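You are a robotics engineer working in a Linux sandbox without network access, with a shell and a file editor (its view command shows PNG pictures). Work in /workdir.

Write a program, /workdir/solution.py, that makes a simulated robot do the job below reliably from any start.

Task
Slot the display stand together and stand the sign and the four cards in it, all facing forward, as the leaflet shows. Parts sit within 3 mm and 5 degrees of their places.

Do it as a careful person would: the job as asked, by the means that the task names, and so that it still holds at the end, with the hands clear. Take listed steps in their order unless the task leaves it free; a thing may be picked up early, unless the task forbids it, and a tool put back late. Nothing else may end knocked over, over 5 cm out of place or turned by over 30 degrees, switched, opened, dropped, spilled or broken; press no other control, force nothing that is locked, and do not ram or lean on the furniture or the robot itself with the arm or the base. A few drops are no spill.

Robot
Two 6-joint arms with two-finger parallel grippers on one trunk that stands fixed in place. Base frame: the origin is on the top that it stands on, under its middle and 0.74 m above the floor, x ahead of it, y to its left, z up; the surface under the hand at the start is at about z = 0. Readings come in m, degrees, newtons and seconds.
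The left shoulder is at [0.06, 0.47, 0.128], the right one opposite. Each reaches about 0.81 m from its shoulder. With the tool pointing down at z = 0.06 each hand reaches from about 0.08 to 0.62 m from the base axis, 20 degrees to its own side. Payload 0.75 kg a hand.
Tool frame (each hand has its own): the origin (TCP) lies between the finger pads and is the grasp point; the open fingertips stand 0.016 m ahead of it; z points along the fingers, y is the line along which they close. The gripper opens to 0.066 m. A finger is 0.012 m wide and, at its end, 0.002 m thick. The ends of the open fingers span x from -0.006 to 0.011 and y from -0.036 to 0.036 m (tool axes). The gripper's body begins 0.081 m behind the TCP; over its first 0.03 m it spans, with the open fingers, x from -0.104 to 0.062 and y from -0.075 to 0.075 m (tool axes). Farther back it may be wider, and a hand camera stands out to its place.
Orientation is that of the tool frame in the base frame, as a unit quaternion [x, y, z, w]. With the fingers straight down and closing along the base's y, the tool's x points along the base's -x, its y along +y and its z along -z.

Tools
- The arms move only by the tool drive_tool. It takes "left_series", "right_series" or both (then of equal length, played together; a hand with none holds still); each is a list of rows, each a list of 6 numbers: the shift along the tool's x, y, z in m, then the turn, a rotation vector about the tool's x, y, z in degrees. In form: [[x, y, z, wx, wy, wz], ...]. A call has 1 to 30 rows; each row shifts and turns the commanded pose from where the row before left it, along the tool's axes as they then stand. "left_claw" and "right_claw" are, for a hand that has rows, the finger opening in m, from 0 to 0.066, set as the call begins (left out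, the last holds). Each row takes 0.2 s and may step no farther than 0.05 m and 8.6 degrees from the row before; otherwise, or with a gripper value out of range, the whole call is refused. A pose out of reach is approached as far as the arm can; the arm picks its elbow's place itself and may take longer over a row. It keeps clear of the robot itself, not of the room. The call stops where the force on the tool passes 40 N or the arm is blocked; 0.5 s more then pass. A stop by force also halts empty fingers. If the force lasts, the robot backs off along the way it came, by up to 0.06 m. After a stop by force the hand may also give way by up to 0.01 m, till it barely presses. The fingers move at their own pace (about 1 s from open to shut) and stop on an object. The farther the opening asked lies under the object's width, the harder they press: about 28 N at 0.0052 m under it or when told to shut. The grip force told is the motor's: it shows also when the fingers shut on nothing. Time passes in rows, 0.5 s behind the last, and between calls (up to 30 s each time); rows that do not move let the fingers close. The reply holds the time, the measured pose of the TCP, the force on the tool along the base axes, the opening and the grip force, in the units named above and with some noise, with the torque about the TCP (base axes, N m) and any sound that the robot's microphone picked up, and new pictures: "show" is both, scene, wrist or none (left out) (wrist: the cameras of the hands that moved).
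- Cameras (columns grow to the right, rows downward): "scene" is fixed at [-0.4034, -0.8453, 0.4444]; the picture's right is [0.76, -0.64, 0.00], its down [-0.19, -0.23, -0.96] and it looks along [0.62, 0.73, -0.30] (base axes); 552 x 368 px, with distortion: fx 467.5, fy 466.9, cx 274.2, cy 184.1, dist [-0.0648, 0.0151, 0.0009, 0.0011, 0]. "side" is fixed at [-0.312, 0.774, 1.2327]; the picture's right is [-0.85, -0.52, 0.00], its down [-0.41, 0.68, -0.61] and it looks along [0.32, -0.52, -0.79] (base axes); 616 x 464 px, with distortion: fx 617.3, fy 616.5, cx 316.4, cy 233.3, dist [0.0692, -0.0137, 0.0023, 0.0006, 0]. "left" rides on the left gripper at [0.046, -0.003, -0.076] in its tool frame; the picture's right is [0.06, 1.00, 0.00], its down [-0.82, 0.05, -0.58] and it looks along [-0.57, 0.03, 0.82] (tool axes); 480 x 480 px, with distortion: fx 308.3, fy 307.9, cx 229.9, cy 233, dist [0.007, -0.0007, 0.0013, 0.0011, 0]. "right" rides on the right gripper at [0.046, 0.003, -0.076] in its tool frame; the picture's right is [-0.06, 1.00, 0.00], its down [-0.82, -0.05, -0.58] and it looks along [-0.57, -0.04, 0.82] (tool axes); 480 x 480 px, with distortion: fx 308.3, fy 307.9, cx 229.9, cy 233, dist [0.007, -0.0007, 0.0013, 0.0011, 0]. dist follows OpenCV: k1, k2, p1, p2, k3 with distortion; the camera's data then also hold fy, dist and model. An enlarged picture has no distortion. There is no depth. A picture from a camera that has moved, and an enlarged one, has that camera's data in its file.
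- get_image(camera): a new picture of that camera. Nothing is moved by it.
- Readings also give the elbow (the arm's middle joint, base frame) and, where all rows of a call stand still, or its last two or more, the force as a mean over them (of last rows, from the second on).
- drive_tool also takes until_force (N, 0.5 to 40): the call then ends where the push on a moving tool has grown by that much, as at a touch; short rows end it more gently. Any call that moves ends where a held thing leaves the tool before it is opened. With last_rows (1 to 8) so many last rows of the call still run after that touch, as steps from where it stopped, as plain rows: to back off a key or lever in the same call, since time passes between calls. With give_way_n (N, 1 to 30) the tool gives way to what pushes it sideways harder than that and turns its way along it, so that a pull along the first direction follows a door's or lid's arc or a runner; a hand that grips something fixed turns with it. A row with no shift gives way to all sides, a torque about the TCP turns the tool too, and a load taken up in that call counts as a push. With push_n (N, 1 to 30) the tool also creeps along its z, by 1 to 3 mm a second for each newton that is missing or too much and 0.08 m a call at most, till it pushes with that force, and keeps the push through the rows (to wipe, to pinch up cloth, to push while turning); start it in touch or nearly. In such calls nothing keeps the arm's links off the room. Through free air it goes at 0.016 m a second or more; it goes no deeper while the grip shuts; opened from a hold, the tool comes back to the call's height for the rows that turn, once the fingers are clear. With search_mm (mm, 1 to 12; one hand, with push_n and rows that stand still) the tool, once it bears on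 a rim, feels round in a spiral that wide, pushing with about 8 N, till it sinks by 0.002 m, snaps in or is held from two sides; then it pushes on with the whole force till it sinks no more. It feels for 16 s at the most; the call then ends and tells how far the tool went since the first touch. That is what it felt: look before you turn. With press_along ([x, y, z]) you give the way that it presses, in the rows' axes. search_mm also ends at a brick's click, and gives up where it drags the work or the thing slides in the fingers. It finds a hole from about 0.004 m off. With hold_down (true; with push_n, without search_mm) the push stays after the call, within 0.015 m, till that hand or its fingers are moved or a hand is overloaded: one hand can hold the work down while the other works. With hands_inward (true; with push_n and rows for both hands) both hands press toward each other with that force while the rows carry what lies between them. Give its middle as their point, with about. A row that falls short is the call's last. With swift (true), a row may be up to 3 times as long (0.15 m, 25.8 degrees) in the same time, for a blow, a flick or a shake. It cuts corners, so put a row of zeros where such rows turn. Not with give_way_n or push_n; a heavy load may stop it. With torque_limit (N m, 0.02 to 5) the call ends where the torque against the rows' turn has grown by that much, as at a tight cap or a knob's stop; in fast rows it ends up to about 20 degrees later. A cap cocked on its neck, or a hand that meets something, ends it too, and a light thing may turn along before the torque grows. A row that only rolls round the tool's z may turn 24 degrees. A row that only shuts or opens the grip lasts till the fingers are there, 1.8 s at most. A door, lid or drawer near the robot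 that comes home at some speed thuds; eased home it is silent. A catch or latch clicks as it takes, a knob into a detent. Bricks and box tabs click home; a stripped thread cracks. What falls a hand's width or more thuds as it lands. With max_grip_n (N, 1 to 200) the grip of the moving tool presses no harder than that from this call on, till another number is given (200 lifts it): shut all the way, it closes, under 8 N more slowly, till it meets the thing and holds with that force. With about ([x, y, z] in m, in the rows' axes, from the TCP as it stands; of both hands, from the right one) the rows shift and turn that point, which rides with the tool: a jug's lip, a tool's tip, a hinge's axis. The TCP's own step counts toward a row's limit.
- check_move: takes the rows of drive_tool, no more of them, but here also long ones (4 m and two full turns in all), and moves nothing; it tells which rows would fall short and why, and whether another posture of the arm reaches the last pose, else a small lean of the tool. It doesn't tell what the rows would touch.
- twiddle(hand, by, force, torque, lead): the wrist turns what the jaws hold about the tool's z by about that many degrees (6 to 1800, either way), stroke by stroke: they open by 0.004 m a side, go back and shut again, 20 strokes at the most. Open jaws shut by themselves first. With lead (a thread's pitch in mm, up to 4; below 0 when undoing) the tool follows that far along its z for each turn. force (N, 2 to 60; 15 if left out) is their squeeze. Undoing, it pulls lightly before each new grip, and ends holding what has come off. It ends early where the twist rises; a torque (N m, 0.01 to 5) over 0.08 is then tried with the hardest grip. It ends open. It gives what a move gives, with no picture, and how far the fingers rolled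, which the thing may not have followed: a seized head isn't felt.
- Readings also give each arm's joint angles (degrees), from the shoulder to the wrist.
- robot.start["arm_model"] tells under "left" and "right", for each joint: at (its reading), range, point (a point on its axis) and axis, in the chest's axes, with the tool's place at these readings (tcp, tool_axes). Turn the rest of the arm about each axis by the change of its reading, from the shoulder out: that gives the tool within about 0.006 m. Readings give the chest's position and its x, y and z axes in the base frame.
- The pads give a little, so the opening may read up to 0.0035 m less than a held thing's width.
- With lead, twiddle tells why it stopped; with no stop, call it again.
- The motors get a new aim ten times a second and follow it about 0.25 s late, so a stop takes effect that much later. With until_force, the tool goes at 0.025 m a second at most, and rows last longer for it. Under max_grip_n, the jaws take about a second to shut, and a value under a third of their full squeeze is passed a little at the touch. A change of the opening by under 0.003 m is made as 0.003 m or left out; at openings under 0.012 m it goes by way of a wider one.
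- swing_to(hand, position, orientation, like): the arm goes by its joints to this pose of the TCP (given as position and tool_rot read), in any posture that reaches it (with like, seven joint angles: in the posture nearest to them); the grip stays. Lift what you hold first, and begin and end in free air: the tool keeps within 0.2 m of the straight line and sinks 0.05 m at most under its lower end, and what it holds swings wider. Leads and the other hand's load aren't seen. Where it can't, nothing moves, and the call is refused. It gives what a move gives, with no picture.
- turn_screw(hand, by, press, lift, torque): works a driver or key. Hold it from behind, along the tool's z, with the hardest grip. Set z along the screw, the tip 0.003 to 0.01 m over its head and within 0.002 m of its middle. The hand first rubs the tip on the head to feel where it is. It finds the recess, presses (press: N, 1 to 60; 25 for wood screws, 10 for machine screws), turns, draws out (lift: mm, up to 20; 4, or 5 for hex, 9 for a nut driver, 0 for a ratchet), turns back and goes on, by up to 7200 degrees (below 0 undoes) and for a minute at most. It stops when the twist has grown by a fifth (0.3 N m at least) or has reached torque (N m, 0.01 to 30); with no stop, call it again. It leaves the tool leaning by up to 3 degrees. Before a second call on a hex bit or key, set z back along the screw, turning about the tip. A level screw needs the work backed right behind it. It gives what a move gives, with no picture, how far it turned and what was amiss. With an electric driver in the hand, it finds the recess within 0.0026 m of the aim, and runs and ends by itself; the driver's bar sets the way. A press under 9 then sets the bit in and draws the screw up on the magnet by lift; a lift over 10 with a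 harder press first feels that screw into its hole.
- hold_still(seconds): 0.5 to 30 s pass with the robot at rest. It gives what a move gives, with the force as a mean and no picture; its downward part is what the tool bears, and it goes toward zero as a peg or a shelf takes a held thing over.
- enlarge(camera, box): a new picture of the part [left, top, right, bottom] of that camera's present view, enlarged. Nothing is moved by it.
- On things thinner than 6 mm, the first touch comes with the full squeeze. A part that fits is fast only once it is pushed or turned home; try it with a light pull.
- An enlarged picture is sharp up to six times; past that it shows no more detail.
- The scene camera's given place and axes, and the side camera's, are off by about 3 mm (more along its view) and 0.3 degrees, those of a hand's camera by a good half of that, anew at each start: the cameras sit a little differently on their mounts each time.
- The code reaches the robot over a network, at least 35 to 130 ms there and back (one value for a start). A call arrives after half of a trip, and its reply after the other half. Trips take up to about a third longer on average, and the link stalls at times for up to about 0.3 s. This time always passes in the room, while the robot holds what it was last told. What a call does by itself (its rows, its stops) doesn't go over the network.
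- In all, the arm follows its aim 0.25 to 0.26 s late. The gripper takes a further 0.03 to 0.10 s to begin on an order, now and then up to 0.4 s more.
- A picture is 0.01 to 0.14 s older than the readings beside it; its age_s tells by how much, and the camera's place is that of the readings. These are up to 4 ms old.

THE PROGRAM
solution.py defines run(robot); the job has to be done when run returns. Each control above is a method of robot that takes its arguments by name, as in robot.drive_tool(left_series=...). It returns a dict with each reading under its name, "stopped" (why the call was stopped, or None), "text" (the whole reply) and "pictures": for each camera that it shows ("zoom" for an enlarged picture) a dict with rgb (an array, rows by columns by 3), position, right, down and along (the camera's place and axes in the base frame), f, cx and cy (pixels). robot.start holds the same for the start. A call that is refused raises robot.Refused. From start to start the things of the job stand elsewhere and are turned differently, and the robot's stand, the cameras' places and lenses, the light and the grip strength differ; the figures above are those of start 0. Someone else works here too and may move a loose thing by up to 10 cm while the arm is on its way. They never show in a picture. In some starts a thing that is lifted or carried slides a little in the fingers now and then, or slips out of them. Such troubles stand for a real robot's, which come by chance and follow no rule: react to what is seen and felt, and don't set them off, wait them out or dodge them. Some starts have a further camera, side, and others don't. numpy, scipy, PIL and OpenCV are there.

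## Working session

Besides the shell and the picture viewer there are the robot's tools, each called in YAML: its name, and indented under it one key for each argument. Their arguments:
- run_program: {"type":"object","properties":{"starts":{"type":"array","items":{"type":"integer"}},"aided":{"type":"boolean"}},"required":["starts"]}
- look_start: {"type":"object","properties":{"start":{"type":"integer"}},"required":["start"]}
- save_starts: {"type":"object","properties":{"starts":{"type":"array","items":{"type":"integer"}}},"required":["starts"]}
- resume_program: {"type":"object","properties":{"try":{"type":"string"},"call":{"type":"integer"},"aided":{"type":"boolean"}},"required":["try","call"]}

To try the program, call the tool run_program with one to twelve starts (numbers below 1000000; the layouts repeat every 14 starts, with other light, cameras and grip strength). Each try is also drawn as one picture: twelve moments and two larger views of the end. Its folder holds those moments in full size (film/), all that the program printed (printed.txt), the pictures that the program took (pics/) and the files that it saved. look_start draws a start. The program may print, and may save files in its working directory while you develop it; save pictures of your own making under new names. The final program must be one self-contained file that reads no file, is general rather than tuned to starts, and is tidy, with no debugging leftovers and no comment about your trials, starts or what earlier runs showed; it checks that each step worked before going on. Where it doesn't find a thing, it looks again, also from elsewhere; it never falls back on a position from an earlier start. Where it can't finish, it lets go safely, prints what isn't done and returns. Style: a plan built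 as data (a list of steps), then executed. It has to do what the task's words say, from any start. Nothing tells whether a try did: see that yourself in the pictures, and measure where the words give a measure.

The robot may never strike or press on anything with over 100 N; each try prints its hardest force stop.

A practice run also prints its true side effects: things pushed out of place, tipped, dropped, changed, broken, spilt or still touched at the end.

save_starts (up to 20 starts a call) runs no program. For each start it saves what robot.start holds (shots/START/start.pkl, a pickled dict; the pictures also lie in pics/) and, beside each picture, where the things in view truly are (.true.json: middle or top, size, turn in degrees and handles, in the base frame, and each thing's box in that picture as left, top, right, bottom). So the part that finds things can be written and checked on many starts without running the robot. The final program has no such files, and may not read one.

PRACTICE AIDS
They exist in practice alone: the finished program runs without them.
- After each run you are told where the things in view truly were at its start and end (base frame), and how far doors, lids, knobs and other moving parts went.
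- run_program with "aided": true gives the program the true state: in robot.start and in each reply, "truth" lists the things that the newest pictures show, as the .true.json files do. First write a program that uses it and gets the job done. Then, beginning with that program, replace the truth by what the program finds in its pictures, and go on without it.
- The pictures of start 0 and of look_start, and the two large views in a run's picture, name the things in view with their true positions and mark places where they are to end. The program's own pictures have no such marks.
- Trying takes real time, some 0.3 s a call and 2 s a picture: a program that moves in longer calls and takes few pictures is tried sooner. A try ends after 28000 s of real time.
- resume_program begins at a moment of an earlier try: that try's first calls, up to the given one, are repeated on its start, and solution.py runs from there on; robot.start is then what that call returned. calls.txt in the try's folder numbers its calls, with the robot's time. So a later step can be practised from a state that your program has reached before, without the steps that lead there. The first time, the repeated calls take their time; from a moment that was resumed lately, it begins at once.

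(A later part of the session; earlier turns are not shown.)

```bash
cd /workdir && cat src/c_vision.py src/d_arm.py
```

```text
# ---------------------------------------------------------------- fitting shapes to pictures

EDGE_CONTRAST = 0.025


class Shot:
    """One picture without distortion, and the frame of the camera that took it."""

    def __init__(self, picture, camera):
        self.camera, self.f = camera, picture["f"]
        self.centre = np.array([picture["cx"], picture["cy"]])
        self.size = np.array(picture["rgb"].shape[1::-1])
        self.smooth = cv2.GaussianBlur(picture["rgb"].astype(np.float32), (0, 0), 0.8)

    def pixels(self, points):
        """Where points, given in the camera's frame, lie in the picture."""
        return points[..., :2] / np.maximum(points[..., 2:], 1e-3) * self.f + self.centre

    def project(self, points):
        return self.pixels(apply(inverse(self.camera.pose), points))

    def inside(self, pixels, border=0):
        return np.all((pixels >= border) & (pixels <= self.size - 1 - border), axis=-1)

    def colours(self, pixels):
        grid = np.float32(pixels).reshape(len(pixels), -1, 2)
        found = cv2.remap(self.smooth, grid, None, cv2.INTER_LINEAR, borderMode=cv2.BORDER_REPLICATE)
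        return found.reshape(*pixels.shape[:-1], 3)


def hidden(eye, points, bodies):
    """Which of the points one of the bodies hides from the eye."""
    covered = np.zeros(len(points), bool)
    for body in bodies:
        back = inverse(body.pose)
        start = apply(back, eye)
        rays = apply(back, points) - start
        rays[np.abs(rays) < 1e-9] = 1e-9
        cuts = (body.shape.boxes[:, :, None, :] - start) / rays
        enter, leave = cuts.min(axis=1).max(axis=2), cuts.max(axis=1).min(axis=2)
        covered |= np.any((enter < leave) & (enter < 1) & (leave > 0), axis=0)
    return covered


def visible_edges(shot, body, scene, spacing, anywhere=False):
    """Evenly spaced points on those edges of the body that the picture should show."""
    shape = body.shape
    to_camera = inverse(shot.camera.pose) @ body.pose
    points = apply(to_camera, shape.points)
    runs = shape.runs @ to_camera[:3, :3].T
    pixels = shot.pixels(points)
    depth = np.maximum(points[:, 2:], 1e-3)
    flow = (runs[:, :2] - points[:, :2] * runs[:, 2:] / depth) * shot.f / depth
    scale = np.linalg.norm(flow, axis=1) + 1e-9
    sight = inverse(to_camera)[:3, 3] - shape.points
    sight /= np.linalg.norm(sight, axis=1)[:, None]
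    facing = np.stack([np.sum(sight * shape.face, 1), np.sum(sight * shape.other, 1)])
    shown = np.where(shape.hollow, facing.min(axis=0), facing.max(axis=0)) > 0.005
    shown &= (points[:, 2] > 0.02) & shot.inside(pixels, -60 if anywhere else 4) & (shape.room * scale > 2.0)
    index = np.flatnonzero(shown)
    if len(index):
        bins = np.cumsum(shape.pitch[index] * scale[index]) // spacing * 1000 + shape.number[index]
        first = np.flatnonzero(np.r_[True, np.diff(bins) != 0])
        index = index[(first + np.r_[first[1:], len(index)] - 1) // 2]
        index = index[~hidden(shot.camera.pose[:3, 3], apply(body.pose, shape.points[index]), scene)]
    along = flow[index] / scale[index, None]
    return dict(index=index, points=points[index], pixels=pixels[index], along=along,
                normal=along[:, ::-1] * [1, -1],
                half=np.minimum(shape.room[index] * scale[index] - 1, spacing / 2))


def edge_candidates(shot, edges, reach, keep=4):
    """Offsets (pixels) and strengths (0 to 1) of the clearest edges across each model point."""
    radius = int(np.ceil(reach.max())) + 3
    across = np.arange(-radius, radius + 1.0)
    line = edges["pixels"][:, None] + across[None, :, None] * edges["normal"][:, None]
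    side = np.linspace(-1, 1, 7)[None, :, None] * (edges["half"][:, None] * edges["along"])[:, None]
    profile = shot.colours(line[:, :, None] + side[:, None]).mean(axis=2)
    slope = (profile[:, 3:-1] - profile[:, 1:-3]) * 0.3 + (profile[:, 4:] - profile[:, :-4]) * 0.1
    contrast = np.linalg.norm(slope, axis=2) / (profile[:, 2:-2].mean(axis=2) + 60)
    before, here, after = contrast[:, :-2], contrast[:, 1:-1], contrast[:, 2:]
    offsets = across[3:-3] + 0.5 * (before - after) / np.minimum(before - 2 * here + after, -1e-9)
    peak = (here > before) & (here >= after) & (np.abs(offsets) <= reach[:, None]) & shot.inside(line[:, 3:-3], 2)
    here = np.where(peak, here, 0)
    nearby = cv2.dilate(np.float32(here), np.ones((1, 9), np.uint8))
    strength = here ** 2 / (here ** 2 + EDGE_CONTRAST ** 2) * np.minimum(1, 3 * here / (nearby + 1e-9))
    best = np.argsort(-strength, axis=1)[:, :keep]
    strength = np.take_along_axis(strength, best, 1)
    return np.where(strength > 0, np.take_along_axis(offsets, best, 1), 1e4), strength


class Fit:
    """Moves cameras and bodies, as far as the belief allows, till the bodies' edges lie on those in the pictures.

    The unknowns are scaled so that the belief about them is a standard normal one.
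    """

    def __init__(self, belief, shots, bodies, scene):
        self.shots, self.bodies, self.scene = shots, bodies, scene
        movers = [*bodies, *(shot.camera for shot in shots)]
        self.frames = [frame for frame in belief.frames if any(mover.rides_on(frame) for mover in movers)]
        self.root = belief.root(self.frames)
        self.origin = [frame.state() for frame in self.frames]
        self.state, self.cover = np.zeros(len(self.root)), np.eye(len(self.root))
        self.support, self.seen, self.score = dict.fromkeys(bodies, 0.0), dict.fromkeys(bodies, 0), -np.inf

    def place(self, state):
        for frame, origin, step in zip(self.frames, self.origin, (self.root @ state).reshape(-1, 6)):
            frame.shift(origin, step)

    def undo(self):
        self.place(0 * self.state)

    def slopes(self, camera, body, points, pull):
        """How far points of the body (in the camera's axes) move along `pull` for a unit step of each unknown."""
        columns = np.zeros((len(points), len(self.frames), 6))
        for i, frame in enumerate(self.frames):
            sign = body.rides_on(frame) - camera.rides_on(frame)
            if sign:
                back = inverse(frame.pose) @ camera.pose
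                local_pull = sign * pull @ back[:3, :3].T
                columns[:, i] = np.c_[local_pull, np.cross(apply(back, points), local_pull)] @ frame.gain
        return columns.reshape(len(points), -1) @ self.root

    def leverage(self, camera, frame):
        """The step of a frame, as the camera sees it, for a unit step of each unknown."""
        view = inverse(camera.pose) @ frame.pose
        axes = np.eye(3)
        points = apply(view, np.r_[0 * axes, axes[[1, 2, 0]]])
        rows = self.slopes(camera, frame, points, np.r_[axes, axes[[2, 0, 1]]] @ view[:3, :3].T)
        return np.r_[rows[:3], rows[3:] - rows[[2, 0, 1]]]

    def start_from(self, camera, frame, view):
        """Begins at the likeliest state in which the camera sees the frame about so."""
        for _ in range(3):
            self.place(self.state)
            lever = self.leverage(camera, frame)
            gain = lever.T @ np.linalg.inv(lever @ lever.T + np.diag(spread(0.3, 0.3, 0.3, 0.1, 0.1, 0.1) ** 2))
            self.state = gain @ (twist(inverse(frame.pose) @ camera.pose @ view) + lever @ self.state)
        gain = lever.T @ np.linalg.inv(lever @ lever.T + np.diag(spread(2.5, 2.5, 4, 1.5, 1.5, 1.5) ** 2))
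        self.cover = self.cover - gain @ lever
        return self

    def measure(self, cover, spacing):
        found = []
        for shot in self.shots:
            for number, body in enumerate(self.bodies):
                edges = visible_edges(shot, body, self.scene, spacing)
                if len(edges["index"]) == 0:
                    continue
                points, normal = edges["points"], edges["normal"]
                pull = np.c_[normal, -np.sum(normal * points[:, :2], 1) / points[:, 2]] * shot.f / points[:, 2:]
                slopes = self.slopes(shot.camera, body, points, pull)
                noise = np.hypot(0.6, 0.12 * MM * shot.f / points[:, 2])
                doubt = np.sqrt(np.sum(slopes @ cover * slopes, 1))
                offsets, strength = edge_candidates(shot, edges, np.clip(2.5 * doubt + 3 * noise, 4, 60))
                line = body.shape.number[edges["index"]]
                share = np.bincount(line)[line] ** -0.4
                found.append((slopes, offsets, strength, noise, share, np.full(len(line), number)))
        return [np.concatenate(column) for column in zip(*found)]

    def round(self, cover, starts, spacing):
        """Looks for edges as far off as `cover` allows, and takes the best of several descents."""
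        self.place(self.state)
        found = self.measure(cover, spacing)
        if not found:
            return
        slopes, offsets, strength, noise, share, owner = found
        unit = np.eye(len(self.state))
        steps = np.random.default_rng(0).standard_normal((starts, len(unit))) @ np.linalg.cholesky(cover).T
        steps[0] = 0
        doubt = np.sqrt(np.sum(slopes @ cover * slopes, 1))
        for slack in (0.5, 0.4, 0.3, 0.22, 0.16, 0.11, 0.07, 0.04, 0.02, 0, 0, 0):
            width = np.hypot(noise, slack * doubt)
            miss = offsets - (steps @ slopes.T)[:, :, None]
            liking = strength * np.exp(-0.25 * (miss / width[:, None]) ** 2)
            total = liking.sum(axis=2) + 1e-12
            miss = np.sum(liking * miss, axis=2) / total
            weight = total / (total + 0.3) * share / width ** 2
            normal = np.array([(slopes.T * row) @ slopes + unit for row in weight])
            gradient = (weight * miss) @ slopes - (self.state + steps)
            steps = steps + np.linalg.solve(normal, gradient[:, :, None])[:, :, 0]
        match = liking.max(axis=2)
        scores = 2 * match @ share - 0.5 * np.sum((self.state + steps) ** 2, axis=1)
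        best = int(np.argmax(scores))
        self.state, self.cover, self.score = self.state + steps[best], np.linalg.inv(normal[best]), scores[best]
        for number, body in enumerate(self.bodies):
            mine = owner == number
            self.seen[body] = int(mine.sum())
            self.support[body] = float(match[best, mine].mean()) if mine.any() else 0.0

    def run(self, starts):
        """Fits in three ever finer rounds. The frames are left as they were."""
        first = self.cover
        self.round(first, starts, 16)
        self.round(9 * self.cover + 0.05 * first, max(1, starts // 3), 14)
        self.round(4 * self.cover + 0.001 * first, 1, 12)
        self.undo()
        return self


def edge_maps(shot, tolerance):
    """For eight directions, how near each pixel is to an edge that runs that way."""
    image = cv2.GaussianBlur(shot.smooth, (0, 0), 0.8)
    dx, dy = (cv2.Sobel(image, -1, *order, scale=1 / 8) for order in ((1, 0), (0, 1)))
    xx, yy, xy = np.sum(dx * dx, 2), np.sum(dy * dy, 2), np.sum(dx * dy, 2)
    contrast = (xx + yy) / (image.mean(axis=2) + 60) ** 2
    strength = contrast / (contrast + (1.3 * EDGE_CONTRAST) ** 2)
    angle = 0.5 * np.arctan2(2 * xy, xx - yy)
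    disc = cv2.getStructuringElement(cv2.MORPH_ELLIPSE, (int(tolerance) | 1,) * 2)
    maps = []
    for k in range(8):
        layer = cv2.blur(np.float32(strength * np.cos(angle - k * np.pi / 8) ** 16), (3, 3))
        maps.append(cv2.GaussianBlur(cv2.dilate(layer, disc), (0, 0), tolerance / 3))
    maps = np.array(maps)
    return maps - 0.7 * maps.mean(axis=0)


def guesses(shot, bodies, frame, root, scene, count=20000, keep=8):
    """The likeliest poses of the frame before the camera, from a random search that `root` spreads."""
    points, bins, weights = [], [], []
    for body in bodies:
        edges = visible_edges(shot, body, scene, 14, anywhere=True)
        line = body.shape.number[edges["index"]]
        points.append(apply(inverse(frame.pose) @ body.pose, body.shape.points[edges["index"]]))
        bins.append(np.arctan2(edges["normal"][:, 1], edges["normal"][:, 0]))
        weights.append(np.bincount(line)[line] ** -0.3 if len(line) else np.zeros(0))
    points, bins, weights = np.concatenate(points), np.concatenate(bins), np.concatenate(weights)
    if len(points) < 10:
        return []
    random = np.random.default_rng(1)
    chosen = random.permutation(len(points))[:160]
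    points, bins, weights = points[chosen], bins[chosen], weights[chosen]
    to_camera = inverse(shot.camera.pose) @ frame.pose

    def view(states):
        steps = states @ root.T
        turns = np.float32(to_camera[:3, :3] @ Rotation.from_rotvec(steps[:, 3:]).as_matrix())
        shifts = np.float32(apply(to_camera, steps[:, :3]))
        return shot.pixels(np.float32(points) @ turns.transpose(0, 2, 1) + shifts[:, None])

    def rate(states, maps):
        scores = []
        for part in np.array_split(states, len(states) // 4000 + 1):
            pixels = view(part)
            roll = part @ root[3:].T @ to_camera[2, :3]
            layer = np.rint((bins + roll[:, None]) * 8 / np.pi).astype(int) % 8
            u, v = np.moveaxis(np.clip(pixels + 0.5, 0, shot.size - 1).astype(int), 2, 0)
            found = np.where(shot.inside(pixels), maps[layer, v, u], 0.1)
            scores.append(found @ weights / weights.sum() - 0.002 * np.sum(part ** 2, 1))
        return np.concatenate(scores)

    def distinct(states, scores, number, gap):
        order = np.argsort(-scores)[:40 * number]
        pixels, kept = view(states[order]), []
        for i in range(len(order)):
            if not kept or np.linalg.norm(pixels[kept] - pixels[i], axis=2).mean(axis=1).min() > gap:
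                kept.append(i)
                if len(kept) == number:
                    break
        return states[order[kept]]

    coarse, fine = edge_maps(shot, 13), edge_maps(shot, 5)
    states = random.standard_normal((count, 6)) * 1.2
    states[0] = 0
    states = distinct(states, rate(states, coarse), 5 * keep, 8)
    motion = (view(0.01 * np.eye(6)) - view(np.zeros((1, 6)))).reshape(6, -1) / 0.01
    effect, directions = np.linalg.eigh(motion @ motion.T / len(points))
    for maps, step in ((coarse, 6), (coarse, 4), (fine, 3), (fine, 2), (fine, 1.5)):
        stride = directions * np.minimum(step / np.sqrt(np.abs(effect) + 1e-9), 0.5)
        trials = states[:, None] + random.standard_normal((len(states), 50, 6)) @ stride.T
        trials[:, 0] = states
        scores = rate(trials.reshape(-1, 6), maps).reshape(len(states), -1)
        states, scores = trials[np.arange(len(states)), scores.argmax(axis=1)], scores.max(axis=1)
    return [moved(to_camera, root @ state) for state in distinct(states, scores, keep, 5)]


def search(belief, shots, bodies, scene, frame):
    """The best fit from several guesses at where the frame lies in the first picture."""
    camera = shots[0].camera
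    fit = Fit(belief, shots, bodies, scene)
    lever = fit.leverage(camera, frame)
    root = np.linalg.cholesky(lever @ lever.T + 1e-12 * np.eye(6))
    views = guesses(shots[0], [body for body in bodies if body.rides_on(frame)], frame, root, scene)
    fits = [Fit(belief, shots, bodies, scene).start_from(camera, frame, view).run(8) for view in views]
    return max([fit, *fits], key=lambda fit: fit.score)


# ---------------------------------------------------------------- the arms

JOINTS = [0, 1, 3, 4, 5, 6]
SHOULDER, WRIST = [1], [3, 4, 5]
FULL_OPENING = 0.066
PICTURE = 480


class Trouble(Exception):
    """A step did not work out."""


def pointing_down(x, y, z, yaw=0.0, pitch=0.0):
    """A hand pose; at a yaw of 0 degrees its camera looks ahead, and a pitch below 0 raises its view."""
    return flat(x, y, z, yaw * DEG) @ rigid(turn=(0, np.pi + pitch * DEG, 0))


def camera_pose(picture):
    pose = rigid(picture["position"])
    axes = np.array([picture["right"], picture["down"], picture["along"]]).T
    pose[:3, :3] = Rotation.from_matrix(axes).as_matrix()
    return pose


class Joints(Frame):
    """The pose that an arm's joints give. Its state is how far they truly lie from their readings."""

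    def __init__(self, model, chest):
        super().__init__(None, np.eye(4))
        self.points = np.array(model["point"])[JOINTS] + chest
        self.axes = np.array(model["axis"], float)[JOINTS]
        self.axes /= np.linalg.norm(self.axes, axis=1)[:, None]
        self.zero = np.array(model["at"])[JOINTS] * DEG
        self.tool = rigid(np.add(model["tcp"], chest))
        self.tool[:3, :3] = Rotation.from_matrix(np.transpose(model["tool_axes"])).as_matrix()
        self.angles, self.errors = self.zero, np.zeros(6)

    def forward(self, angles):
        """The tool's pose, and its step along its own axes for a turn of each joint."""
        pose, points, axes = np.eye(4), [], []
        for point, axis, turn in zip(self.points, self.axes, angles - self.zero):
            points.append(apply(pose, point))
            axes.append(pose[:3, :3] @ axis)
            pose = pose @ rigid(point, axis * turn) @ rigid(-point)
        pose = pose @ self.tool
        return pose, np.c_[np.cross(axes, pose[:3, 3] - points) @ pose[:3, :3], axes @ pose[:3, :3]].T

    def solve(self, pose, angles):
        for _ in range(4):
            here, gain = self.forward(angles)
            angles = angles + np.linalg.solve(gain, twist(inverse(here) @ pose))
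        return angles

    def state(self):
        return self.errors

    def shift(self, origin, step=0):
        self.errors = origin + step
        self.local, self.gain = self.forward(self.angles + self.errors)


class Arm:
    """One arm: where its hand and camera truly are, and moves that make up for the joints' friction."""

    def __init__(self, robot, side, belief):
        self.robot, self.side, self.belief = robot, side, belief
        start = robot.start
        self.joints = Joints(start["arm_model"][side], np.array(start["chest position"]))
        self.hand = Frame(self.joints, np.eye(4), block_shape(((-70, -75, -200), (62, 75, -81))))
        self.mount = inverse(self.reading(start)) @ camera_pose(start["pictures"][side])
        self.camera = Frame(self.hand, self.mount)
        self.lens = start["pictures"][side]
        self.fingers = [Frame(self.hand, np.eye(4), finger_shape()) for _ in range(2)]
        belief.reset(self.joints, np.array([0.8, 0.8, 0.8, 2.5, 2.5, 2.5]) * DEG)
        belief.reset(self.camera, spread(2, 2, 2, 0.2, 0.2, 0.2))
        self.last_view = None
        self.read(start)
        self.bias = np.zeros((2, 6))
        self.aim = self.joints.angles + self.lag(self.joints.angles, np.zeros(6)) / 2

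    def reading(self, reply):
        pose = rigid(reply[self.side + "_position"])
        pose[:3, :3] = Rotation.from_quat(reply[self.side + "_tool_rot"]).as_matrix()
        return pose

    def stands_at(self, reading, angles):
        self.joints.angles = self.joints.solve(reading, angles)
        self.joints.shift(self.joints.errors)

    def read(self, reply):
        self.stands_at(self.reading(reply), np.array(reply[self.side + "_joint angles"])[JOINTS] * DEG)
        self.opening = reply[self.side + "_grip_width"]
        for finger, turn in zip(self.fingers, (0, np.pi)):
            finger.local = flat(0, 0, 0, turn) @ flat(0, self.opening / 2)

    def shoot(self, points=None):
        """A picture, enlarged so that it just shows these points, or else the whole view."""
        box = [0, 0, PICTURE, PICTURE]
        if points is not None:
            seen = apply(inverse(self.camera.pose), points)
            pixels = seen[:, :2] / np.maximum(seen[:, 2:], 0.01) * self.lens["f"] + (self.lens["cx"], self.lens["cy"])
            low, high = np.clip(pixels.min(axis=0), 0, PICTURE), np.clip(pixels.max(axis=0), 0, PICTURE)
            size = int(np.clip(max(high - low) + 24, PICTURE // 5, PICTURE))
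            left, top = (int(corner) for corner in np.clip((low + high - size) / 2, 0, PICTURE - size))
            box = [left, top, left + size, top + size]
        picture = self.robot.enlarge(camera=self.side, box=box)["pictures"]["zoom"]
        self.stands_at(camera_pose(picture) @ inverse(self.mount), self.joints.angles)
        self.expect_drift()
        return Shot(picture, self.camera)

    def expect_drift(self):
        """What the joints' errors leave unexplained changes as the arm moves."""
        if self.last_view is None or np.abs(self.joints.angles - self.last_view).max() > 8 * DEG:
            self.hand.local = np.eye(4)
            self.belief.reset(self.hand, spread(0.9, 0.9, 0.9, 0.22, 0.22, 0.22))
            self.belief.blur(self.joints, np.full(6, 0.04 * DEG))
        else:
            self.belief.blur(self.hand, spread(0.35, 0.35, 0.35, 0.1, 0.1, 0.1))
        self.last_view = self.joints.angles

    def lag(self, angles, way):
        """How far each joint's aim must lie from it to keep it turning this way (1 or -1)."""
        reach = np.linalg.norm(self.joints.forward(angles)[0][:2, 3] - self.joints.points[0, :2])
        middle = np.array([0, 0.45 - 4 * reach, -0.3, 0, -0.15, 0])
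        band = np.array([0.1, 0.15 + 2.5 * reach, 0.25, 0.14, 0.2, 0.15])
        return (middle + way * band) * DEG + np.where(way > 0, self.bias[1], self.bias[0])

    def follow(self, path, opening=None, rest=1, learn=True):
        """Leads the joints through these angles, one set to a row. Joints that need not turn are left alone."""
        aims, last, way = [self.aim], self.joints.angles, np.zeros(6)
        for angles in path:
            turning = np.abs(angles - last) > 0.02 * DEG
            way, last = np.where(turning, np.sign(angles - last), way), np.where(turning, angles, last)
            aim = np.where(turning, angles + self.lag(angles, way), aims[-1])
            step = twist(inverse(self.joints.forward(aims[-1])[0]) @ self.joints.forward(aim)[0])
            pieces = int(max(np.linalg.norm(step[:3]) / 0.045, np.linalg.norm(step[3:]) / (8 * DEG))) + 1
            aims.extend(np.linspace(aims[-1], aim, pieces + 1)[1:])
        poses = [self.joints.forward(aim)[0] for aim in aims]
        rows = [(twist(inverse(a) @ b) / [1, 1, 1, DEG, DEG, DEG]).tolist() for a, b in zip(poses, poses[1:])]
        rows += [[0.0] * 6] * rest
        claw = {} if opening is None else {self.side + "_claw": opening}
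        for first in range(0, len(rows), 30):
            reply = self.robot.drive_tool(**{self.side + "_series": rows[first:first + 30]}, **claw)
            self.read(reply)
            if reply["stopped"]:
                self.aim = self.joints.angles + self.lag(self.joints.angles, np.zeros(6))
                raise Trouble(f"the {self.side} arm was stopped: {reply['stopped']}")
        self.aim = aims[-1]
        if learn:
            short = np.clip(last - self.joints.angles, -DEG, DEG)
            self.bias += 0.7 * short * np.array([way < 0, way > 0])

    def stretch(self, pose):
        """The share of the arm's length that it takes to hold the hand so."""
        _, shoulder, elbow, _, wrist, _ = self.joints.points
        length = np.linalg.norm(elbow - shoulder) + np.linalg.norm(wrist - elbow)
        return np.linalg.norm(apply(pose @ inverse(self.joints.tool), wrist) - shoulder) / length

    def line(self, goal, pace=0.035, start=None):
        """Joint angles along the straight way to a true pose of the hand, eased in and out."""
        start = self.hand.pose if start is None else start
        step = twist(inverse(start) @ goal)
        count = int(1.3 * max(np.linalg.norm(step[:3]) / pace, np.linalg.norm(step[3:]) / (200 * DEG * pace))) + 1
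        path, angles = [], self.joints.angles + self.joints.errors
        for t in np.arange(1, count + 1) / count:
            pose = moved(start, step * (t - 0.08 * np.sin(2 * np.pi * t)))
            if self.stretch(pose) > max(0.995, self.stretch(start)):
                raise Trouble(f"the {self.side} arm does not reach so far")
            angles = self.joints.solve(pose @ inverse(self.hand.local), angles)
            path.append(angles - self.joints.errors)
        return path

    def move(self, goal, within=None, pace=0.035, opening=None):
        """Takes the hand to a pose and, if asked, corrects till it is so near to it."""
        self.follow(self.line(goal, pace), opening, rest=2)
        for _ in range(4):
            if within is None or np.linalg.norm(twist(inverse(self.hand.pose) @ goal) * [1, 1, 1, 0.1, 0.1, 0.1]) < within:
                break
            self.follow(self.line(goal, pace))

    def travel(self, goal, height, opening=None):
        """Goes to a pose by way of a safe height."""
        here, there = self.hand.pose.copy(), goal.copy()
        here[2, 3], there[2, 3] = max(here[2, 3], height), max(there[2, 3], height)
        if here[2, 3] > self.hand.pose[2, 3] + 0.01:
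            self.follow(self.line(here), rest=0, learn=False)
        if there[2, 3] > goal[2, 3] + 0.01:
            self.follow(self.line(there), opening, rest=0, learn=False)
        self.move(goal, opening=opening)

    def grip(self, opening):
        self.follow([], opening, rest=3)
```

```bash
cd /workdir && cat src/e_job.py
```

```text
# ---------------------------------------------------------------- the job

@dataclass
class Kind:
    """A kind of part and how it is handled. Lengths are in m."""

    shape: Shape
    side: str               # the hand that takes it
    grasp: np.ndarray       # that hand's pose on the part
    top: float              # the part's height above its origin
    foot: float             # where its lowest point lies
    gap: float              # finger opening to take it with
    release: float          # finger opening to leave it with
    clear: float            # above this height over its seat it touches nothing
    entry: float            # at this height over its seat it enters the tight fit
    play: tuple             # how near to the seat it has to be then, along x and y


CHEEK = Kind(cheek_shape(), "left", pointing_down(0.022, 0, 0.062), 0.080, -0.0115, 0.032, 0.032, 0.0115, 0.0115, (0.0008, 0.0005))
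LEDGE = Kind(ledge_shape(), "left", pointing_down(0, 0, 0.021, -90), 0.022, 0, 0.044, 0.038, 0.013, 0.005, (0.0005, 0.00025))
SIGN = Kind(sign_shape(), "right", pointing_down(0, 0, 0.112, 90, -15), 0.122, 0, 0.026, 0.018, 0.012, 0.012, (0.0004, 0.0007))
CARD = Kind(card_shape(), "right", pointing_down(0, 0, 0.098, 90, -15), 0.105, 0, 0.026, 0.016, 0.012, 0.012, (0.0004, 0.0007))

COLOURS = {"pink": (238, 165, 205), "purple": (120, 85, 185), "yellow": (225, 195, 65), "green": (40, 130, 105)}

SURVEY = [
    ("left", "plinth", pointing_down(0.09, 0.03, 0.24)),
    ("left", "plinth", pointing_down(0.17, 0.13, 0.24, -90)),
    ("left", "board", pointing_down(0.0, 0.24, 0.2)),
    ("left", "board", pointing_down(0.06, 0.30, 0.2, -90)),
    ("right", "plinth", pointing_down(0.17, -0.1, 0.24, 90)),
    ("right", "plinth", pointing_down(0.09, -0.03, 0.24)),
    ("right", "rack", pointing_down(-0.02, -0.25, 0.25)),
]


@dataclass
class Step:
    name: str
    kind: Kind
    host: str
    seat: tuple


PLAN = [
    Step("right cheek", CHEEK, "plinth", (0, -0.060, 0.020)),
    Step("left cheek", CHEEK, "plinth", (0, 0.060, 0.020)),
    Step("front ledge", LEDGE, "plinth", (-0.044, 0, 0.027)),
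    Step("middle ledge", LEDGE, "plinth", (0, 0, 0.057)),
    Step("top ledge", LEDGE, "plinth", (0.044, 0, 0.087)),
    Step("sign", SIGN, "top ledge", (0, 0, 0.010)),
    Step("purple card", CARD, "middle ledge", (0, 0.041, 0.010)),
    Step("yellow card", CARD, "middle ledge", (0, -0.041, 0.010)),
    Step("green card", CARD, "front ledge", (0, 0.041, 0.010)),
    Step("pink card", CARD, "front ledge", (0, -0.041, 0.010)),
]


def raised(pose, height):
    return rigid((0, 0, height)) @ pose


class Job:
    def __init__(self, robot):
        self.belief = Belief()
        self.arms = {side: Arm(robot, side, self.belief) for side in ("left", "right")}
        self.parts, self.found, self.placed = [], set(), {}
        self.plinth = self.add_part("plinth", None, flat(0.17, 0), plinth_shape(), spread(25, 20, 0.1, 0.05, 0.05, 9))
        board = Frame(None, flat(0.2, 0.245, 0.02), block_shape(((-72, -48, -12), (72, 48, -0.5))))
        rack = Frame(None, flat(0.15, -0.255, 0.008), block_shape(((-160, -98, 0), (15, 98, 12))))
        self.groups = {"plinth": self.plinth, "board": board, "rack": rack}
        for holder in (board, rack):
            self.belief.reset(holder, spread(18, 18, 0.5, 0.1, 0.1, 6))
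        for y in (-0.035, 0.035):
            self.add_part("cheek", board, flat(0, y), CHEEK.shape, spread(0.7, 0.7, 0.2, 0.7, 0.1, 0.3))
        for x in (-0.100, -0.156, -0.212):
            self.add_part("ledge", board, flat(x, 0, -0.012), LEDGE.shape, spread(2.5, 5, 0.2, 0.1, 0.1, 2))
        self.add_part("sign", rack, flat(0, 0), SIGN.shape, spread(1, 1, 0.5, 0.1, 1.5, 0.3))
        for x, y in product((-0.0715, -0.1415), (0.053, -0.053)):
            self.add_part("card", rack, flat(x, y), CARD.shape, spread(1.5, 1, 0.5, 0.1, 2, 0.4))
        hands = [frame for arm in self.arms.values() for frame in (arm.hand, *arm.fingers)]
        self.scene = [*self.parts, board, rack, *hands]
        self.placed["plinth"] = self.plinth

    def add_part(self, name, parent, local, shape, sigma):
        self.parts.append(self.belief.reset(Frame(parent, local, shape, name), sigma))
        return self.parts[-1]

    # ------------------------------------------------------------ looking

    def look(self, shots, wanted, around=None):
        """Brings the belief up to date, if the pictures show the wanted parts. `around` widens the search."""
        bodies = [part for part in self.parts if part in wanted or part in self.found
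                  and not (part.shape in (SIGN.shape, CARD.shape) and part.rides_on(self.plinth))
                  and sum(len(visible_edges(shot, part, self.scene, 12)["index"]) for shot in shots) > 8]
        if around is None:
            fit = Fit(self.belief, shots, bodies, self.scene).run(24)
        else:
            fit = search(self.belief, shots, bodies, self.scene, around)
        self.fit = fit
        if any(fit.support[part] < 0.33 or fit.seen[part] < 8 for part in wanted):
            return False
        self.belief.adopt(fit)
        self.found.update(wanted)
        return True

    def survey(self):
        for side, name, view in SURVEY:
            arm, group = self.arms[side], self.groups[name]
            arm.travel(view, 0.2, FULL_OPENING)
            shot = arm.shoot()
            wanted = [part for part in self.parts if part.rides_on(group)
                      and len(visible_edges(shot, part, self.scene, 12)["index"]) > 20]
            if not self.look([shot], wanted, group):
                raise Trouble(f"the {name} was not found")
        self.name_cards(shot)

    def name_cards(self, shot):
        cards = [part for part in self.parts if part.name == "card"]
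        grid = np.array([(-1.5, y, z) for y in range(-30, 31, 6) for z in range(20, 100, 6)]) * MM
        tints = []
        for card in cards:
            points = apply(card.pose, grid)
            pixels = shot.project(points)
            shown = shot.inside(pixels) & ~hidden(shot.camera.pose[:3, 3], points, self.scene)
            tint = np.median(shot.colours(pixels[shown]), axis=0)
            tints.append(tint / tint.sum())
        names = min(permutations(COLOURS), key=lambda names: sum(
            np.linalg.norm(tint - np.divide(COLOURS[name], sum(COLOURS[name]))) for tint, name in zip(tints, names)))
        for card, name in zip(cards, names):
            card.name = name + " card"

    # ------------------------------------------------------------ taking

    def take(self, part, kind):
        arm = self.arms[kind.side]
        above = kind.top + 0.036 - kind.grasp[2, 3]
        arm.travel(raised(part.pose @ kind.grasp, above), 0.14 if kind.side == 'left' else 0.2, FULL_OPENING)
        self.belief.blur(part, spread(0.5, 0.5, 0.1, 0.1, 0.1, 0.3))
        if not self.look([arm.shoot()], [part]):
            raise Trouble(f"the {part.name} is not where it was")
        arm.move(raised(part.pose @ kind.grasp, above - 0.012), 0.002, opening=kind.gap)
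        arm.move(part.pose @ kind.grasp, 0.001, pace=0.01)
        arm.grip(0)
        part.attach(arm.hand)
        held = twist(kind.grasp @ part.local)
        closing = np.abs(kind.grasp[:3, 1])
        part.local = inverse(kind.grasp) @ rigid(held[:3] * (1 - closing), held[3:] * closing)
        self.belief.reset(part, spread(*(2 - 1.3 * closing), *(0.7 + 0.8 * closing)))
        arm.move(raised(arm.hand.pose, 0.025), pace=0.008)

    # ------------------------------------------------------------ fitting

    def watch(self, side):
        """Puts a hand where its camera sees the front of the stand from the side."""
        sign = 1 if side == "left" else -1
        x, y = self.plinth.pose[:2, 3]
        view = pointing_down(max(x - 0.11, 0.04), y + sign * 0.21, 0.2, -sign * 60, -12)
        arm = self.arms[side]
        if np.linalg.norm((arm.hand.pose - view)[:3, 3]) > 0.025:
            arm.travel(view, 0.2, FULL_OPENING)
        return arm

    def sight(self, part, kind, host, seat, watcher):
        arm = self.arms[kind.side]
        outline = part.shape.points[::10]
        shots = [watcher.shoot(np.r_[apply(part.pose, outline), apply(host.pose @ seat, outline)]), arm.shoot()]
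        self.belief.blur(self.plinth, spread(0.4, 0.4, 0, 0, 0, 0.2))
        self.belief.blur(part, spread(0.3, 0.3, 0.3, 0.3, 0.3, 0.3))
        if not self.look(shots, [part, host]):
            raise Trouble(f"the {part.name} or the {host.name} is not where it should be")

    def offset(self, part, host, seat):
        return twist(inverse(host.pose @ seat) @ part.pose)

    def course(self, part, kind, host, seat, height):
        """Turns of shoulder and wrist that bring the part's foot to this height over its seat."""
        arm = self.arms[kind.side]
        foot = part.pose @ flat(0, 0, kind.foot)
        miss = twist(inverse(foot) @ host.pose @ seat @ flat(0, 0, kind.foot + height))
        lever = inverse(foot) @ arm.joints.pose
        turns = lever[:3, :3] @ arm.joints.gain[3:]
        gain = np.r_[lever[:3, :3] @ arm.joints.gain[:3] + np.cross(lever[:3, 3], turns.T).T, turns]
        rows, columns = [0, 1, 2, 5], SHOULDER + WRIST
        course = np.zeros(6)
        course[columns] = np.linalg.solve(gain[np.ix_(rows, columns)], miss[rows])
        return course, gain[:, WRIST] @ course[WRIST]

    def line_up(self, part, kind, host, seat):
        """Turns the wrist till lowering the shoulder would lead the part into its fit."""
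        arm = self.arms[kind.side]
        for _ in range(8):
            course, miss = self.course(part, kind, host, seat, kind.entry)
            if np.all(np.abs(miss[:2]) < kind.play) and abs(miss[5]) < 0.25 * DEG:
                return True
            course[SHOULDER] = 0
            arm.follow([arm.joints.angles + course])
        return False

    def sink(self, part, kind, host, seat):
        arm = self.arms[kind.side]
        for press in (0.003, 0.005, 0.007):
            course, _ = self.course(part, kind, host, seat, kind.entry - press)
            course[WRIST] = 0
            arm.follow(arm.joints.angles + np.outer([0.4, 0.7, 1], course), learn=False)
            if self.offset(part, host, seat)[2] < kind.entry - 0.0022:
                return True
        return False

    def fit_in(self, part, kind, host, seat):
        arm = self.arms[kind.side]
        watcher = self.watch("left" if kind.side == "right" else "right")

        def over(height):
            return host.pose @ seat @ flat(0, 0, height) @ inverse(part.local)

        height = (0.05 if kind is CHEEK else 0.13) + kind.grasp[2, 3] - kind.foot
        arm.travel(over(kind.clear + 0.025), height)
        self.sight(part, kind, host, seat, watcher)
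        for attempt in range(5):
            arm.move(over(kind.clear + 0.008), 0.001)
            arm.move(over(kind.entry + 0.003), pace=0.004)
            self.line_up(part, kind, host, seat)
            self.sight(part, kind, host, seat, watcher)
            self.line_up(part, kind, host, seat)
            if self.sink(part, kind, host, seat):
                break
            self.sight(part, kind, host, seat, watcher)
        else:
            raise Trouble(f"the {part.name} does not go in")
        arm.follow(arm.line(over(-0.003), 0.003), learn=False)
        self.sight(part, kind, host, seat, watcher)
        arm.grip(kind.release)
        part.attach(host)
        self.belief.reset(part, spread(0.7, 0.7, 1.5, 1.5, 1.5, 0.7))
        arm.move(raised(arm.hand.pose, kind.top + 0.04 - kind.grasp[2, 3]), pace=0.012)
        self.sight(part, kind, host, seat, watcher)

    def do(self, step):
        spare = [part for part in self.parts if part not in self.placed.values() and step.name.endswith(part.name)]
        part = spare[0]
        self.take(part, step.kind)
        self.fit_in(part, step.kind, self.placed[step.host], rigid(step.seat))
        self.placed[step.name] = part


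def run(robot):
    job = Job(robot)
    job.survey()
    for step in PLAN:
        job.do(step)
```

```bash
cd /workdir && cat tools/dev.py tools/hooks.py tools/replay.py tools/build.py tools/mont.py
```

```text
# ---- development hooks (not part of the final program)
import pickle, time, traceback, copy
from PIL import Image
np.set_printoptions(precision=2, suppress=True, linewidth=220, floatmode='fixed', sign=' ')
LOG = []; DEV = dict(calls=0, looks=0, job=None)
def say(*a): LOG.append(f"[{DEV['calls']}] " + ' '.join(str(x) for x in a))
def six(t): return np.r_[t[:3] * 1000, t[3:] / DEG]
def overlay(shot, bodies, scene):
    im = np.clip(shot.raw, 0, 255).astype(np.uint8).copy()
    for b in bodies:
        e = visible_edges(shot, b, scene, 9)
        if not len(e['index']): continue
        o, s = edge_candidates(shot, e, np.full(len(e['index']), 4.))
        noise = np.hypot(0.6, 0.12e-3 * shot.f / e["points"][:, 2])
        m = (s * np.exp(-0.25 * (o / noise[:, None]) ** 2)).max(1)
        for u, mm in zip(e['pixels'], m):
            cv2.circle(im, tuple(np.int32(np.round(u * 16))), 14, (0, 255, 0) if mm > 0.4 else (255, 0, 0), -1, cv2.LINE_AA, 4)
    return im[::-1, ::-1]
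def wrap(cls, name, after=None, before=None):
    old = getattr(cls, name)
    def new(self, *a, **k):
        if before: before(self, *a, **k)
        r = old(self, *a, **k)
        if after: after(self, r, *a, **k)
        return r
    setattr(cls, name, new)
wrap(Shot, '__init__', lambda s, r, p, c: setattr(s, 'raw', p['rgb']))
def before_look(j, shots, wanted, *a, **k):
    DEV['t'] = time.process_time(); DEV['prior'] = [inverse(shots[0].camera.pose) @ w.pose for w in wanted]
    if DEV.get('dump'):
        robots = {s: arm.robot for s, arm in j.arms.items()}
        for arm in j.arms.values(): arm.robot = None
        j.fit = None
        try: DEV['blob'] = dump_state(j, shots, wanted, a, k)
        finally:
            for s, arm in j.arms.items(): arm.robot = robots[s]
def dump_state(j, shots, wanted, a, k):
    frames = list(dict.fromkeys([*j.belief.frames, *j.scene])); ix = lambda f: None if f is None else frames.index(f)
    return dict(start=DEV['start'], placed={k: ix(f) for k, f in j.placed.items()}, calls=DEV['calls'], looks=DEV['looks'],
                arms={s: {k: copy.deepcopy(v) for k, v in a.__dict__.items() if isinstance(v, (np.ndarray, float, int, type(None))) and k != 'robot'} for s, a in j.arms.items()}, frames=[(f.name, ix(f.parent), f.local.copy(), getattr(f, 'angles', None), getattr(f, 'errors', None)) for f in frames],
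                cover=j.belief.cover.copy(), found=[ix(f) for f in j.found], wanted=[ix(f) for f in wanted], args=[ix(x) if isinstance(x, Frame) else x for x in a],
                shots=[(ix(s.camera), s.f, s.centre, cv2.imencode('.png', s.raw)[1]) for s in shots])
def after_look(j, ok, shots, wanted, *a, **k):
    DEV['looks'] += 1; f = j.fit; n = DEV['looks']
    say(f'look{n}', 'OK' if ok else 'FAIL', f'{time.process_time() - DEV["t"]:.1f}s z2={f.state @ f.state:.0f}',
        ' '.join(f"{'*' if b in wanted else ''}{b.name[:6]}:{f.support[b]:.2f}/{f.seen[b]}" for b in f.bodies))
    if not ok: f.place(f.state)
    if wanted: say('     moved', six(twist(inverse(DEV['prior'][0]) @ inverse(shots[0].camera.pose) @ wanted[0].pose)))
    Image.fromarray(np.concatenate([overlay(s, f.bodies, j.scene) for s in shots], 1)).save(f'look{n:03d}.jpg', quality=92)
    if not ok: f.undo()
    if DEV.get('dump'): pickle.dump(DEV['blob'], open(f'look{n:03d}.pkl', 'wb'))
wrap(Job, 'look', after_look, before_look)
wrap(Job, '__init__', lambda j, r, robot: DEV.update(job=j))
def snap(j, *a):
    pickle.dump(dump_state(j, [], [], [], {}), open(f"snap{DEV['calls']:04d}.pkl", 'wb'))
def restore(robot, path):
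    b = pickle.load(open(path, 'rb')); robot.start = DEV['start'] = b['start']; DEV.update(calls=b['calls'], looks=b['looks'])
    j = Job(robot); fr = list(dict.fromkeys([*j.belief.frames, *j.scene]))
    for f, (name, p, local, ang, err) in zip(fr, b['frames']):
        f.name = name; f.parent = None if p is None else fr[p]; f.local = local
        if ang is not None: f.angles = ang; f.shift(err)
    j.belief.cover = b['cover']; j.found = {fr[i] for i in b['found']}; j.placed = {k: fr[i] for k, i in b['placed'].items()}
    for s, d in b['arms'].items(): j.arms[s].__dict__.update(d)
    return j
MOVES = []
def before_follow(a, path, *x, **k): DEV['f'] = (a.joints.angles.copy(), a.aim.copy(), a.bias.copy())
def after_follow(a, r, path, *x, **k): MOVES.append((DEV['calls'], a.side, *DEV['f'], np.array(path), a.aim.copy(), a.joints.angles.copy(), k.get('learn', True), DEV['last'][a.side + '_ft_force']))
wrap(Arm, 'follow', after_follow, before_follow)
class Spy:
    def __init__(s, robot): s._r = robot; s.start = robot.start; s.Refused = robot.Refused
    def __getattr__(s, name):
        def call(**k):
            r = getattr(s._r, name)(**k); DEV['calls'] += 1; DEV['last'] = r
            if r.get('stopped'): say('STOPPED', r['stopped'])
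            if 'sound' in r.get('text', '') or 'heard' in r.get('text', ''): say('SOUND', [l for l in r['text'].split('\n') if 'sound' in l or 'heard' in l])
            return r
        return call
HOOKS
plain_run = run
def run(robot):
    DEV['dump'] = True
    if 'arm_model' in robot.start: DEV['start'] = {k: v if k != 'pictures' else {c: {a: b for a, b in p.items() if a != 'rgb'} for c, p in v.items()} for k, v in robot.start.items()}
    try: plain_run(Spy(robot))
    except Exception as e:
        say(traceback.format_exc()); print('EXC', repr(e)[:200])
    j = DEV['job']; snap(j); pickle.dump(MOVES, open('moves.pkl', 'wb'))
    for s, a in j.arms.items(): say(s, 'errors', a.joints.errors / DEG, 'mount', six(twist(inverse(a.mount) @ a.camera.local)), 'bias', (a.bias / DEG).ravel())
    open('log.txt', 'w').write('\n'.join(LOG) + '\n')
wrap(Job, 'do', None, lambda j, step: (say('=====', step.name), snap(j)))
wrap(Arm, 'move', lambda a, r, goal, *x, **k: say('  move', a.side, goal[:3, 3] * 1000, 'err', six(twist(inverse(goal) @ a.hand.pose))))
wrap(Arm, 'grip', lambda a, r, o: say('  grip', o, a.opening, DEV['last'][a.side + '_finger_force']))
wrap(Job, 'sight', lambda j, r, p, k, h, s, w: say('  offset', six(j.offset(p, h, s)), 'inhand', six(twist(k.grasp @ p.local)) if p.parent is j.arms[k.side].hand else ''))
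wrap(Job, 'line_up', lambda j, r, p, k, h, s: say('  line_up', r, six(j.course(p, k, h, s, k.entry)[1]), 'offset', six(j.offset(p, h, s))))
wrap(Job, 'sink', lambda j, r, p, k, h, s: say('  sink', r, six(j.offset(p, h, s))))
import glob,pickle,sys,json,time,re
for _f in sorted(glob.glob('/workdir/src/*.py')): exec(open(_f).read())
from PIL import Image
np.set_printoptions(precision=2, suppress=True, linewidth=220, floatmode='fixed', sign=' ')
_d=open('/workdir/tools/dev.py').read(); exec(_d[_d.index('def six('):_d.index('def wrap(')])
def sheet(ims,cols,out,sc=1):
    h=max(i.shape[0] for i in ims); w=max(i.shape[1] for i in ims); rows=(len(ims)+cols-1)//cols
    W=np.zeros((h*rows,w*cols,3),np.uint8)
    for k,i in enumerate(ims): W[(k//cols)*h:(k//cols)*h+i.shape[0],(k%cols)*w:(k%cols)*w+i.shape[1]]=i
    if sc!=1: W=cv2.resize(W,None,fx=sc,fy=sc,interpolation=cv2.INTER_AREA if sc<1 else cv2.INTER_CUBIC)
    Image.fromarray(W).save(out)
def load(run,n):
    b=pickle.load(open(f'{run}/look{n:03d}.pkl','rb'))
    class R: start=b.get('start') or pickle.load(open(f'/workdir/shots/{int(run.split("start")[1])%14}/start.pkl','rb'))
    j=Job(R); fr=list(dict.fromkeys([*j.belief.frames,*j.scene]))
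    for f,(name,p,local,ang,err) in zip(fr,b['frames']):
        f.name=name; f.parent=None if p is None else fr[p]; f.local=local
        if ang is not None: f.angles=ang; f.shift(err)
    j.belief.cover=b['cover']; j.found={fr[i] for i in b['found']}
    shots=[]
    for c,f,ce,png in b['shots']:
        rgb=cv2.imdecode(png,1); s=Shot(dict(f=f,cx=ce[0],cy=ce[1],rgb=rgb),fr[c]); s.raw=rgb; shots.append(s)
    return j,shots,[fr[i] for i in b['wanted']],[fr[a] if type(a) is int else a for a in b['args']]
import sys,glob
src=''.join(open(f).read() for f in sorted(glob.glob('/workdir/src/*.py')))
if 'final' not in sys.argv:
    hooks=open('/workdir/tools/hooks.py').read()+''.join(open(f).read() for f in sys.argv[1:])
    src+=open('/workdir/tools/dev.py').read().replace('HOOKS\n',hooks)
open('/workdir/solution.py','w').write(src)
compile(src,'solution.py','exec')
import sys
from PIL import Image, ImageDraw
import os
out=sys.argv[1]; cols=int(sys.argv[2]); fs=sys.argv[3:]
rot=os.environ.get('ROT'); sc=float(os.environ.get('SC',1))
ims=[Image.open(f).convert('RGB') for f in fs]
if rot: ims=[i.rotate(180) for i in ims]
ims=[i.resize((int(i.width*sc),int(i.height*sc)),Image.LANCZOS) for i in ims]
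w=max(i.width for i in ims);h=max(i.height for i in ims)
rows=(len(ims)+cols-1)//cols
W=Image.new('RGB',(w*cols,h*rows))
for k,im in enumerate(ims):
    W.paste(im,((k%cols)*w,(k//cols)*h))
    ImageDraw.Draw(W).text(((k%cols)*w+3,(k//cols)*h+3),os.path.basename(fs[k]),fill=(255,255,0))
W.save(out)
```

```bash
cd /workdir && cat runs/012_start0/log.txt | cut -c1-230 | tail -75
```

```text
[125]      moved [ 0.08  0.51  0.02 -0.03  0.06  0.06]
[125]   offset [-0.18 -0.76  0.52  0.09  0.17  0.17] inhand [-0.02  1.15 -3.36 -0.59  0.27 -0.16]
[126]   grip 0.038 0.0382 0.0
[127]   move left [142.46  -2.64  90.14] err [-0.20  0.66  0.47  0.24  0.22 -0.12]
[129] look24 OK 0.4s z2=10 *plinth:0.69/118 cheek:0.70/142 cheek:0.76/48 *ledge:0.69/395 yellow:0.85/34 green :0.70/12 purple:0.59/12
[129]      moved [ 0.09 -0.37  2.71  0.23  0.15 -0.27]
[129]   offset [-0.07 -0.68  0.39  0.01  0.36  0.07] inhand 
[129] ===== middle ledge
[132]   move left [  42.29  229.47   66.29] err [-0.03  0.18 -0.38 -0.06 -0.04  0.12]
[133] look25 OK 0.2s z2=3 plinth:0.55/31 cheek:0.73/9 cheek:0.74/16 ledge:0.81/39 *ledge:0.72/164 ledge:0.84/126
[133]      moved [-0.22 -0.32  0.28 -0.05  0.05 -0.15]
[134]   move left [  42.12  229.47   54.40] err [ 0.25 -0.15  0.37  0.09  0.17 -0.04]
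[135]   move left [  42.12  229.47   29.40] err [-0.56  0.58  0.38 -0.08 -0.07 -0.02]
[136]   grip 0 0.0245 27.8
[137]   move left [  42.60  229.12   53.82] err [ 2.71 -0.03  2.88 -0.06  0.32 -0.00]
[140]   move left [185.24 -12.72 115.43] err [-0.59 -1.21  0.31  0.23  0.47  0.18]
[142] look26 OK 0.3s z2=5 *plinth:0.60/79 cheek:0.67/147 cheek:0.75/75 ledge:0.66/266 *ledge:0.73/325 sign:0.69/24 green :0.64/20
[142]      moved [-0.25 -0.24 -0.26 -0.21  0.56 -0.12]
[142]   offset [-1.86 -1.20 37.21  0.19  0.74 -0.33] inhand [-0.03  0.39  0.32 -0.19  0.40 -0.10]
[147]   move left [185.28 -12.74  98.68] err [ 0.24  0.35  0.72 -0.01  0.02 -0.14]
[148]   move left [185.27 -12.75  85.68] err [-0.15  0.10 -0.50 -0.03 -0.14  0.05]
[148]   line_up True [ 0.10 -0.18  0.00 -0.05 -0.03  0.06] offset [ 0.11 -0.20  8.50 -0.14 -0.03 -0.06]
[150] look27 OK 0.4s z2=3 *plinth:0.66/82 cheek:0.67/134 cheek:0.73/75 ledge:0.73/299 *ledge:0.71/339 sign:0.79/21 green :0.62/12
[150]      moved [ 0.11  0.09 -0.08  0.04  0.08  0.05]
[150]   offset [ 0.10 -0.42  8.33  0.03  0.07  0.01] inhand [-0.05  0.43  0.37 -0.15  0.52 -0.07]
[150]   line_up True [ 0.10  0.05  0.00  0.01 -0.03 -0.01] offset [ 0.10 -0.42  8.33  0.03  0.07  0.01]
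[151]   sink True [-0.44  0.81  1.23  0.66  0.49 -0.17]
[154] look28 OK 0.4s z2=6 *plinth:0.48/76 cheek:0.68/132 cheek:0.74/53 ledge:0.75/307 *ledge:0.70/344 sign:0.80/20 green :0.60/11
[154]      moved [-0.08  0.13 -0.03  0.02 -0.03 -0.02]
[154]   offset [-0.38 -0.78  0.60 -0.02 -0.12  0.02] inhand [-0.05  0.55  0.48 -0.19  0.45 -0.09]
[155]   grip 0.038 0.0385 0.1
[156]   move left [184.74 -13.07 119.28] err [-0.49  0.12 -3.00 -0.14 -0.21  0.11]
[158] look29 OK 0.4s z2=7 *plinth:0.59/86 cheek:0.68/142 cheek:0.71/87 ledge:0.72/308 *ledge:0.66/377 sign:0.68/37 yellow:0.76/35 green :0.68/23
[158]      moved [ 0.10 -0.27 -0.35 -0.01  0.40 -0.11]
[158]   offset [-0.40 -0.70  0.29 -0.04  0.28 -0.00] inhand 
[158] ===== top ledge
[161]   move left [-13.88 231.13  66.38] err [ 0.23 -0.20  0.55 -0.01 -0.07  0.05]
[162] look30 OK 0.1s z2=1 plinth:0.66/21 cheek:0.73/9 *ledge:0.74/166
[162]      moved [-0.34 -0.15  0.89  0.01 -0.03 -0.11]
[163]   move left [-14.04 231.27  54.42] err [-0.09  0.24 -0.09 -0.05 -0.06 -0.07]
[167]   move left [-14.04 231.27  29.42] err [ 0.20  0.20  0.54 -0.14  0.13  0.09]
[168]   grip 0 0.0245 27.8
[169]   move left [-13.85 231.18  54.38] err [ 1.95  0.01  2.32  0.01  0.39  0.56]
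[171]   move left [228.14 -23.40 145.94] err [-1.08 -0.39  0.55  0.08  0.13 -0.01]
[173] look31 OK 0.4s z2=2 *plinth:0.55/10 cheek:0.77/100 cheek:0.70/66 ledge:0.66/115 ledge:0.70/269 *ledge:0.69/318 sign:0.60/27
[173]      moved [ 0.14 -0.16  0.15 -0.22  0.15 -0.10]
[173]   offset [-0.40 -1.95 38.55 -0.09  0.16 -0.10] inhand [ 0.06 -0.15  0.03 -0.30  0.20  0.00]
[178]   move left [228.23 -23.23 128.95] err [-0.75 -0.49  0.69 -0.16 -0.06  0.32]
[179]   move left [228.22 -23.23 115.95] err [ 0.39  1.07 -0.49 -0.06  0.01 -0.06]
[181]   line_up True [ 0.41  0.19  0.00  0.05 -0.11 -0.06] offset [-0.37 -0.25  6.05 -0.07  0.41  0.06]
[183] look32 FAIL 0.4s z2=2 *plinth:0.54/7 cheek:0.68/76 cheek:0.71/36 ledge:0.81/83 ledge:0.70/278 *ledge:0.74/325 sign:0.59/23
[183]      moved [ 0.12 -0.18  0.24 -0.06  0.05 -0.02]
[183] Traceback (most recent call last):
  File "solution.py", line 1061, in run
    try: plain_run(Spy(robot))
         ~~~~~~~~~^^^^^^^^^^^^
  File "solution.py", line 971, in run
    job.do(step)
    ~~~~~~^^^^^^
  File "solution.py", line 996, in new
    r = old(self, *a, **k)
  File "solution.py", line 963, in do
    self.fit_in(part, step.kind, self.placed[step.host], rigid(step.seat))
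    ~~~~~~~~~~~^^^^^^^^^^^^^^^^^^^^^^^^^^^^^^^^^^^^^^^^^^^^^^^^^^^^^^^^^^^
  File "solution.py", line 944, in fit_in
    self.sight(part, kind, host, seat, watcher)
    ~~~~~~~~~~^^^^^^^^^^^^^^^^^^^^^^^^^^^^^^^^^
  File "solution.py", line 996, in new
    r = old(self, *a, **k)
  File "solution.py", line 891, in sight
    raise Trouble(f"the {part.name} or the {host.name} is not where it should be")
<run_path>.Trouble: the ledge or the plinth is not where it should be

[183] left errors [ 0.64  0.25  0.24 -1.08 -1.82 -3.80] mount [-0.34 -0.27  0.19 -0.06  0.06  0.05] bias [-0.10 -0.21  0.53  0.45 -0.37 -0.03 -0.07 -0.46  0.95  0.23 -0.28 -0.06]
[183] right errors [-1.72 -0.27  0.22  4.68  0.24 -3.46] mount [-1.53 -0.41 -0.50 -0.16 -0.00 -0.01] bias [-0.17  0.13 -0.06  0.23 -0.09 -0.26  0.14 -0.11  0.10  0.09 -0.05  0.10]
```

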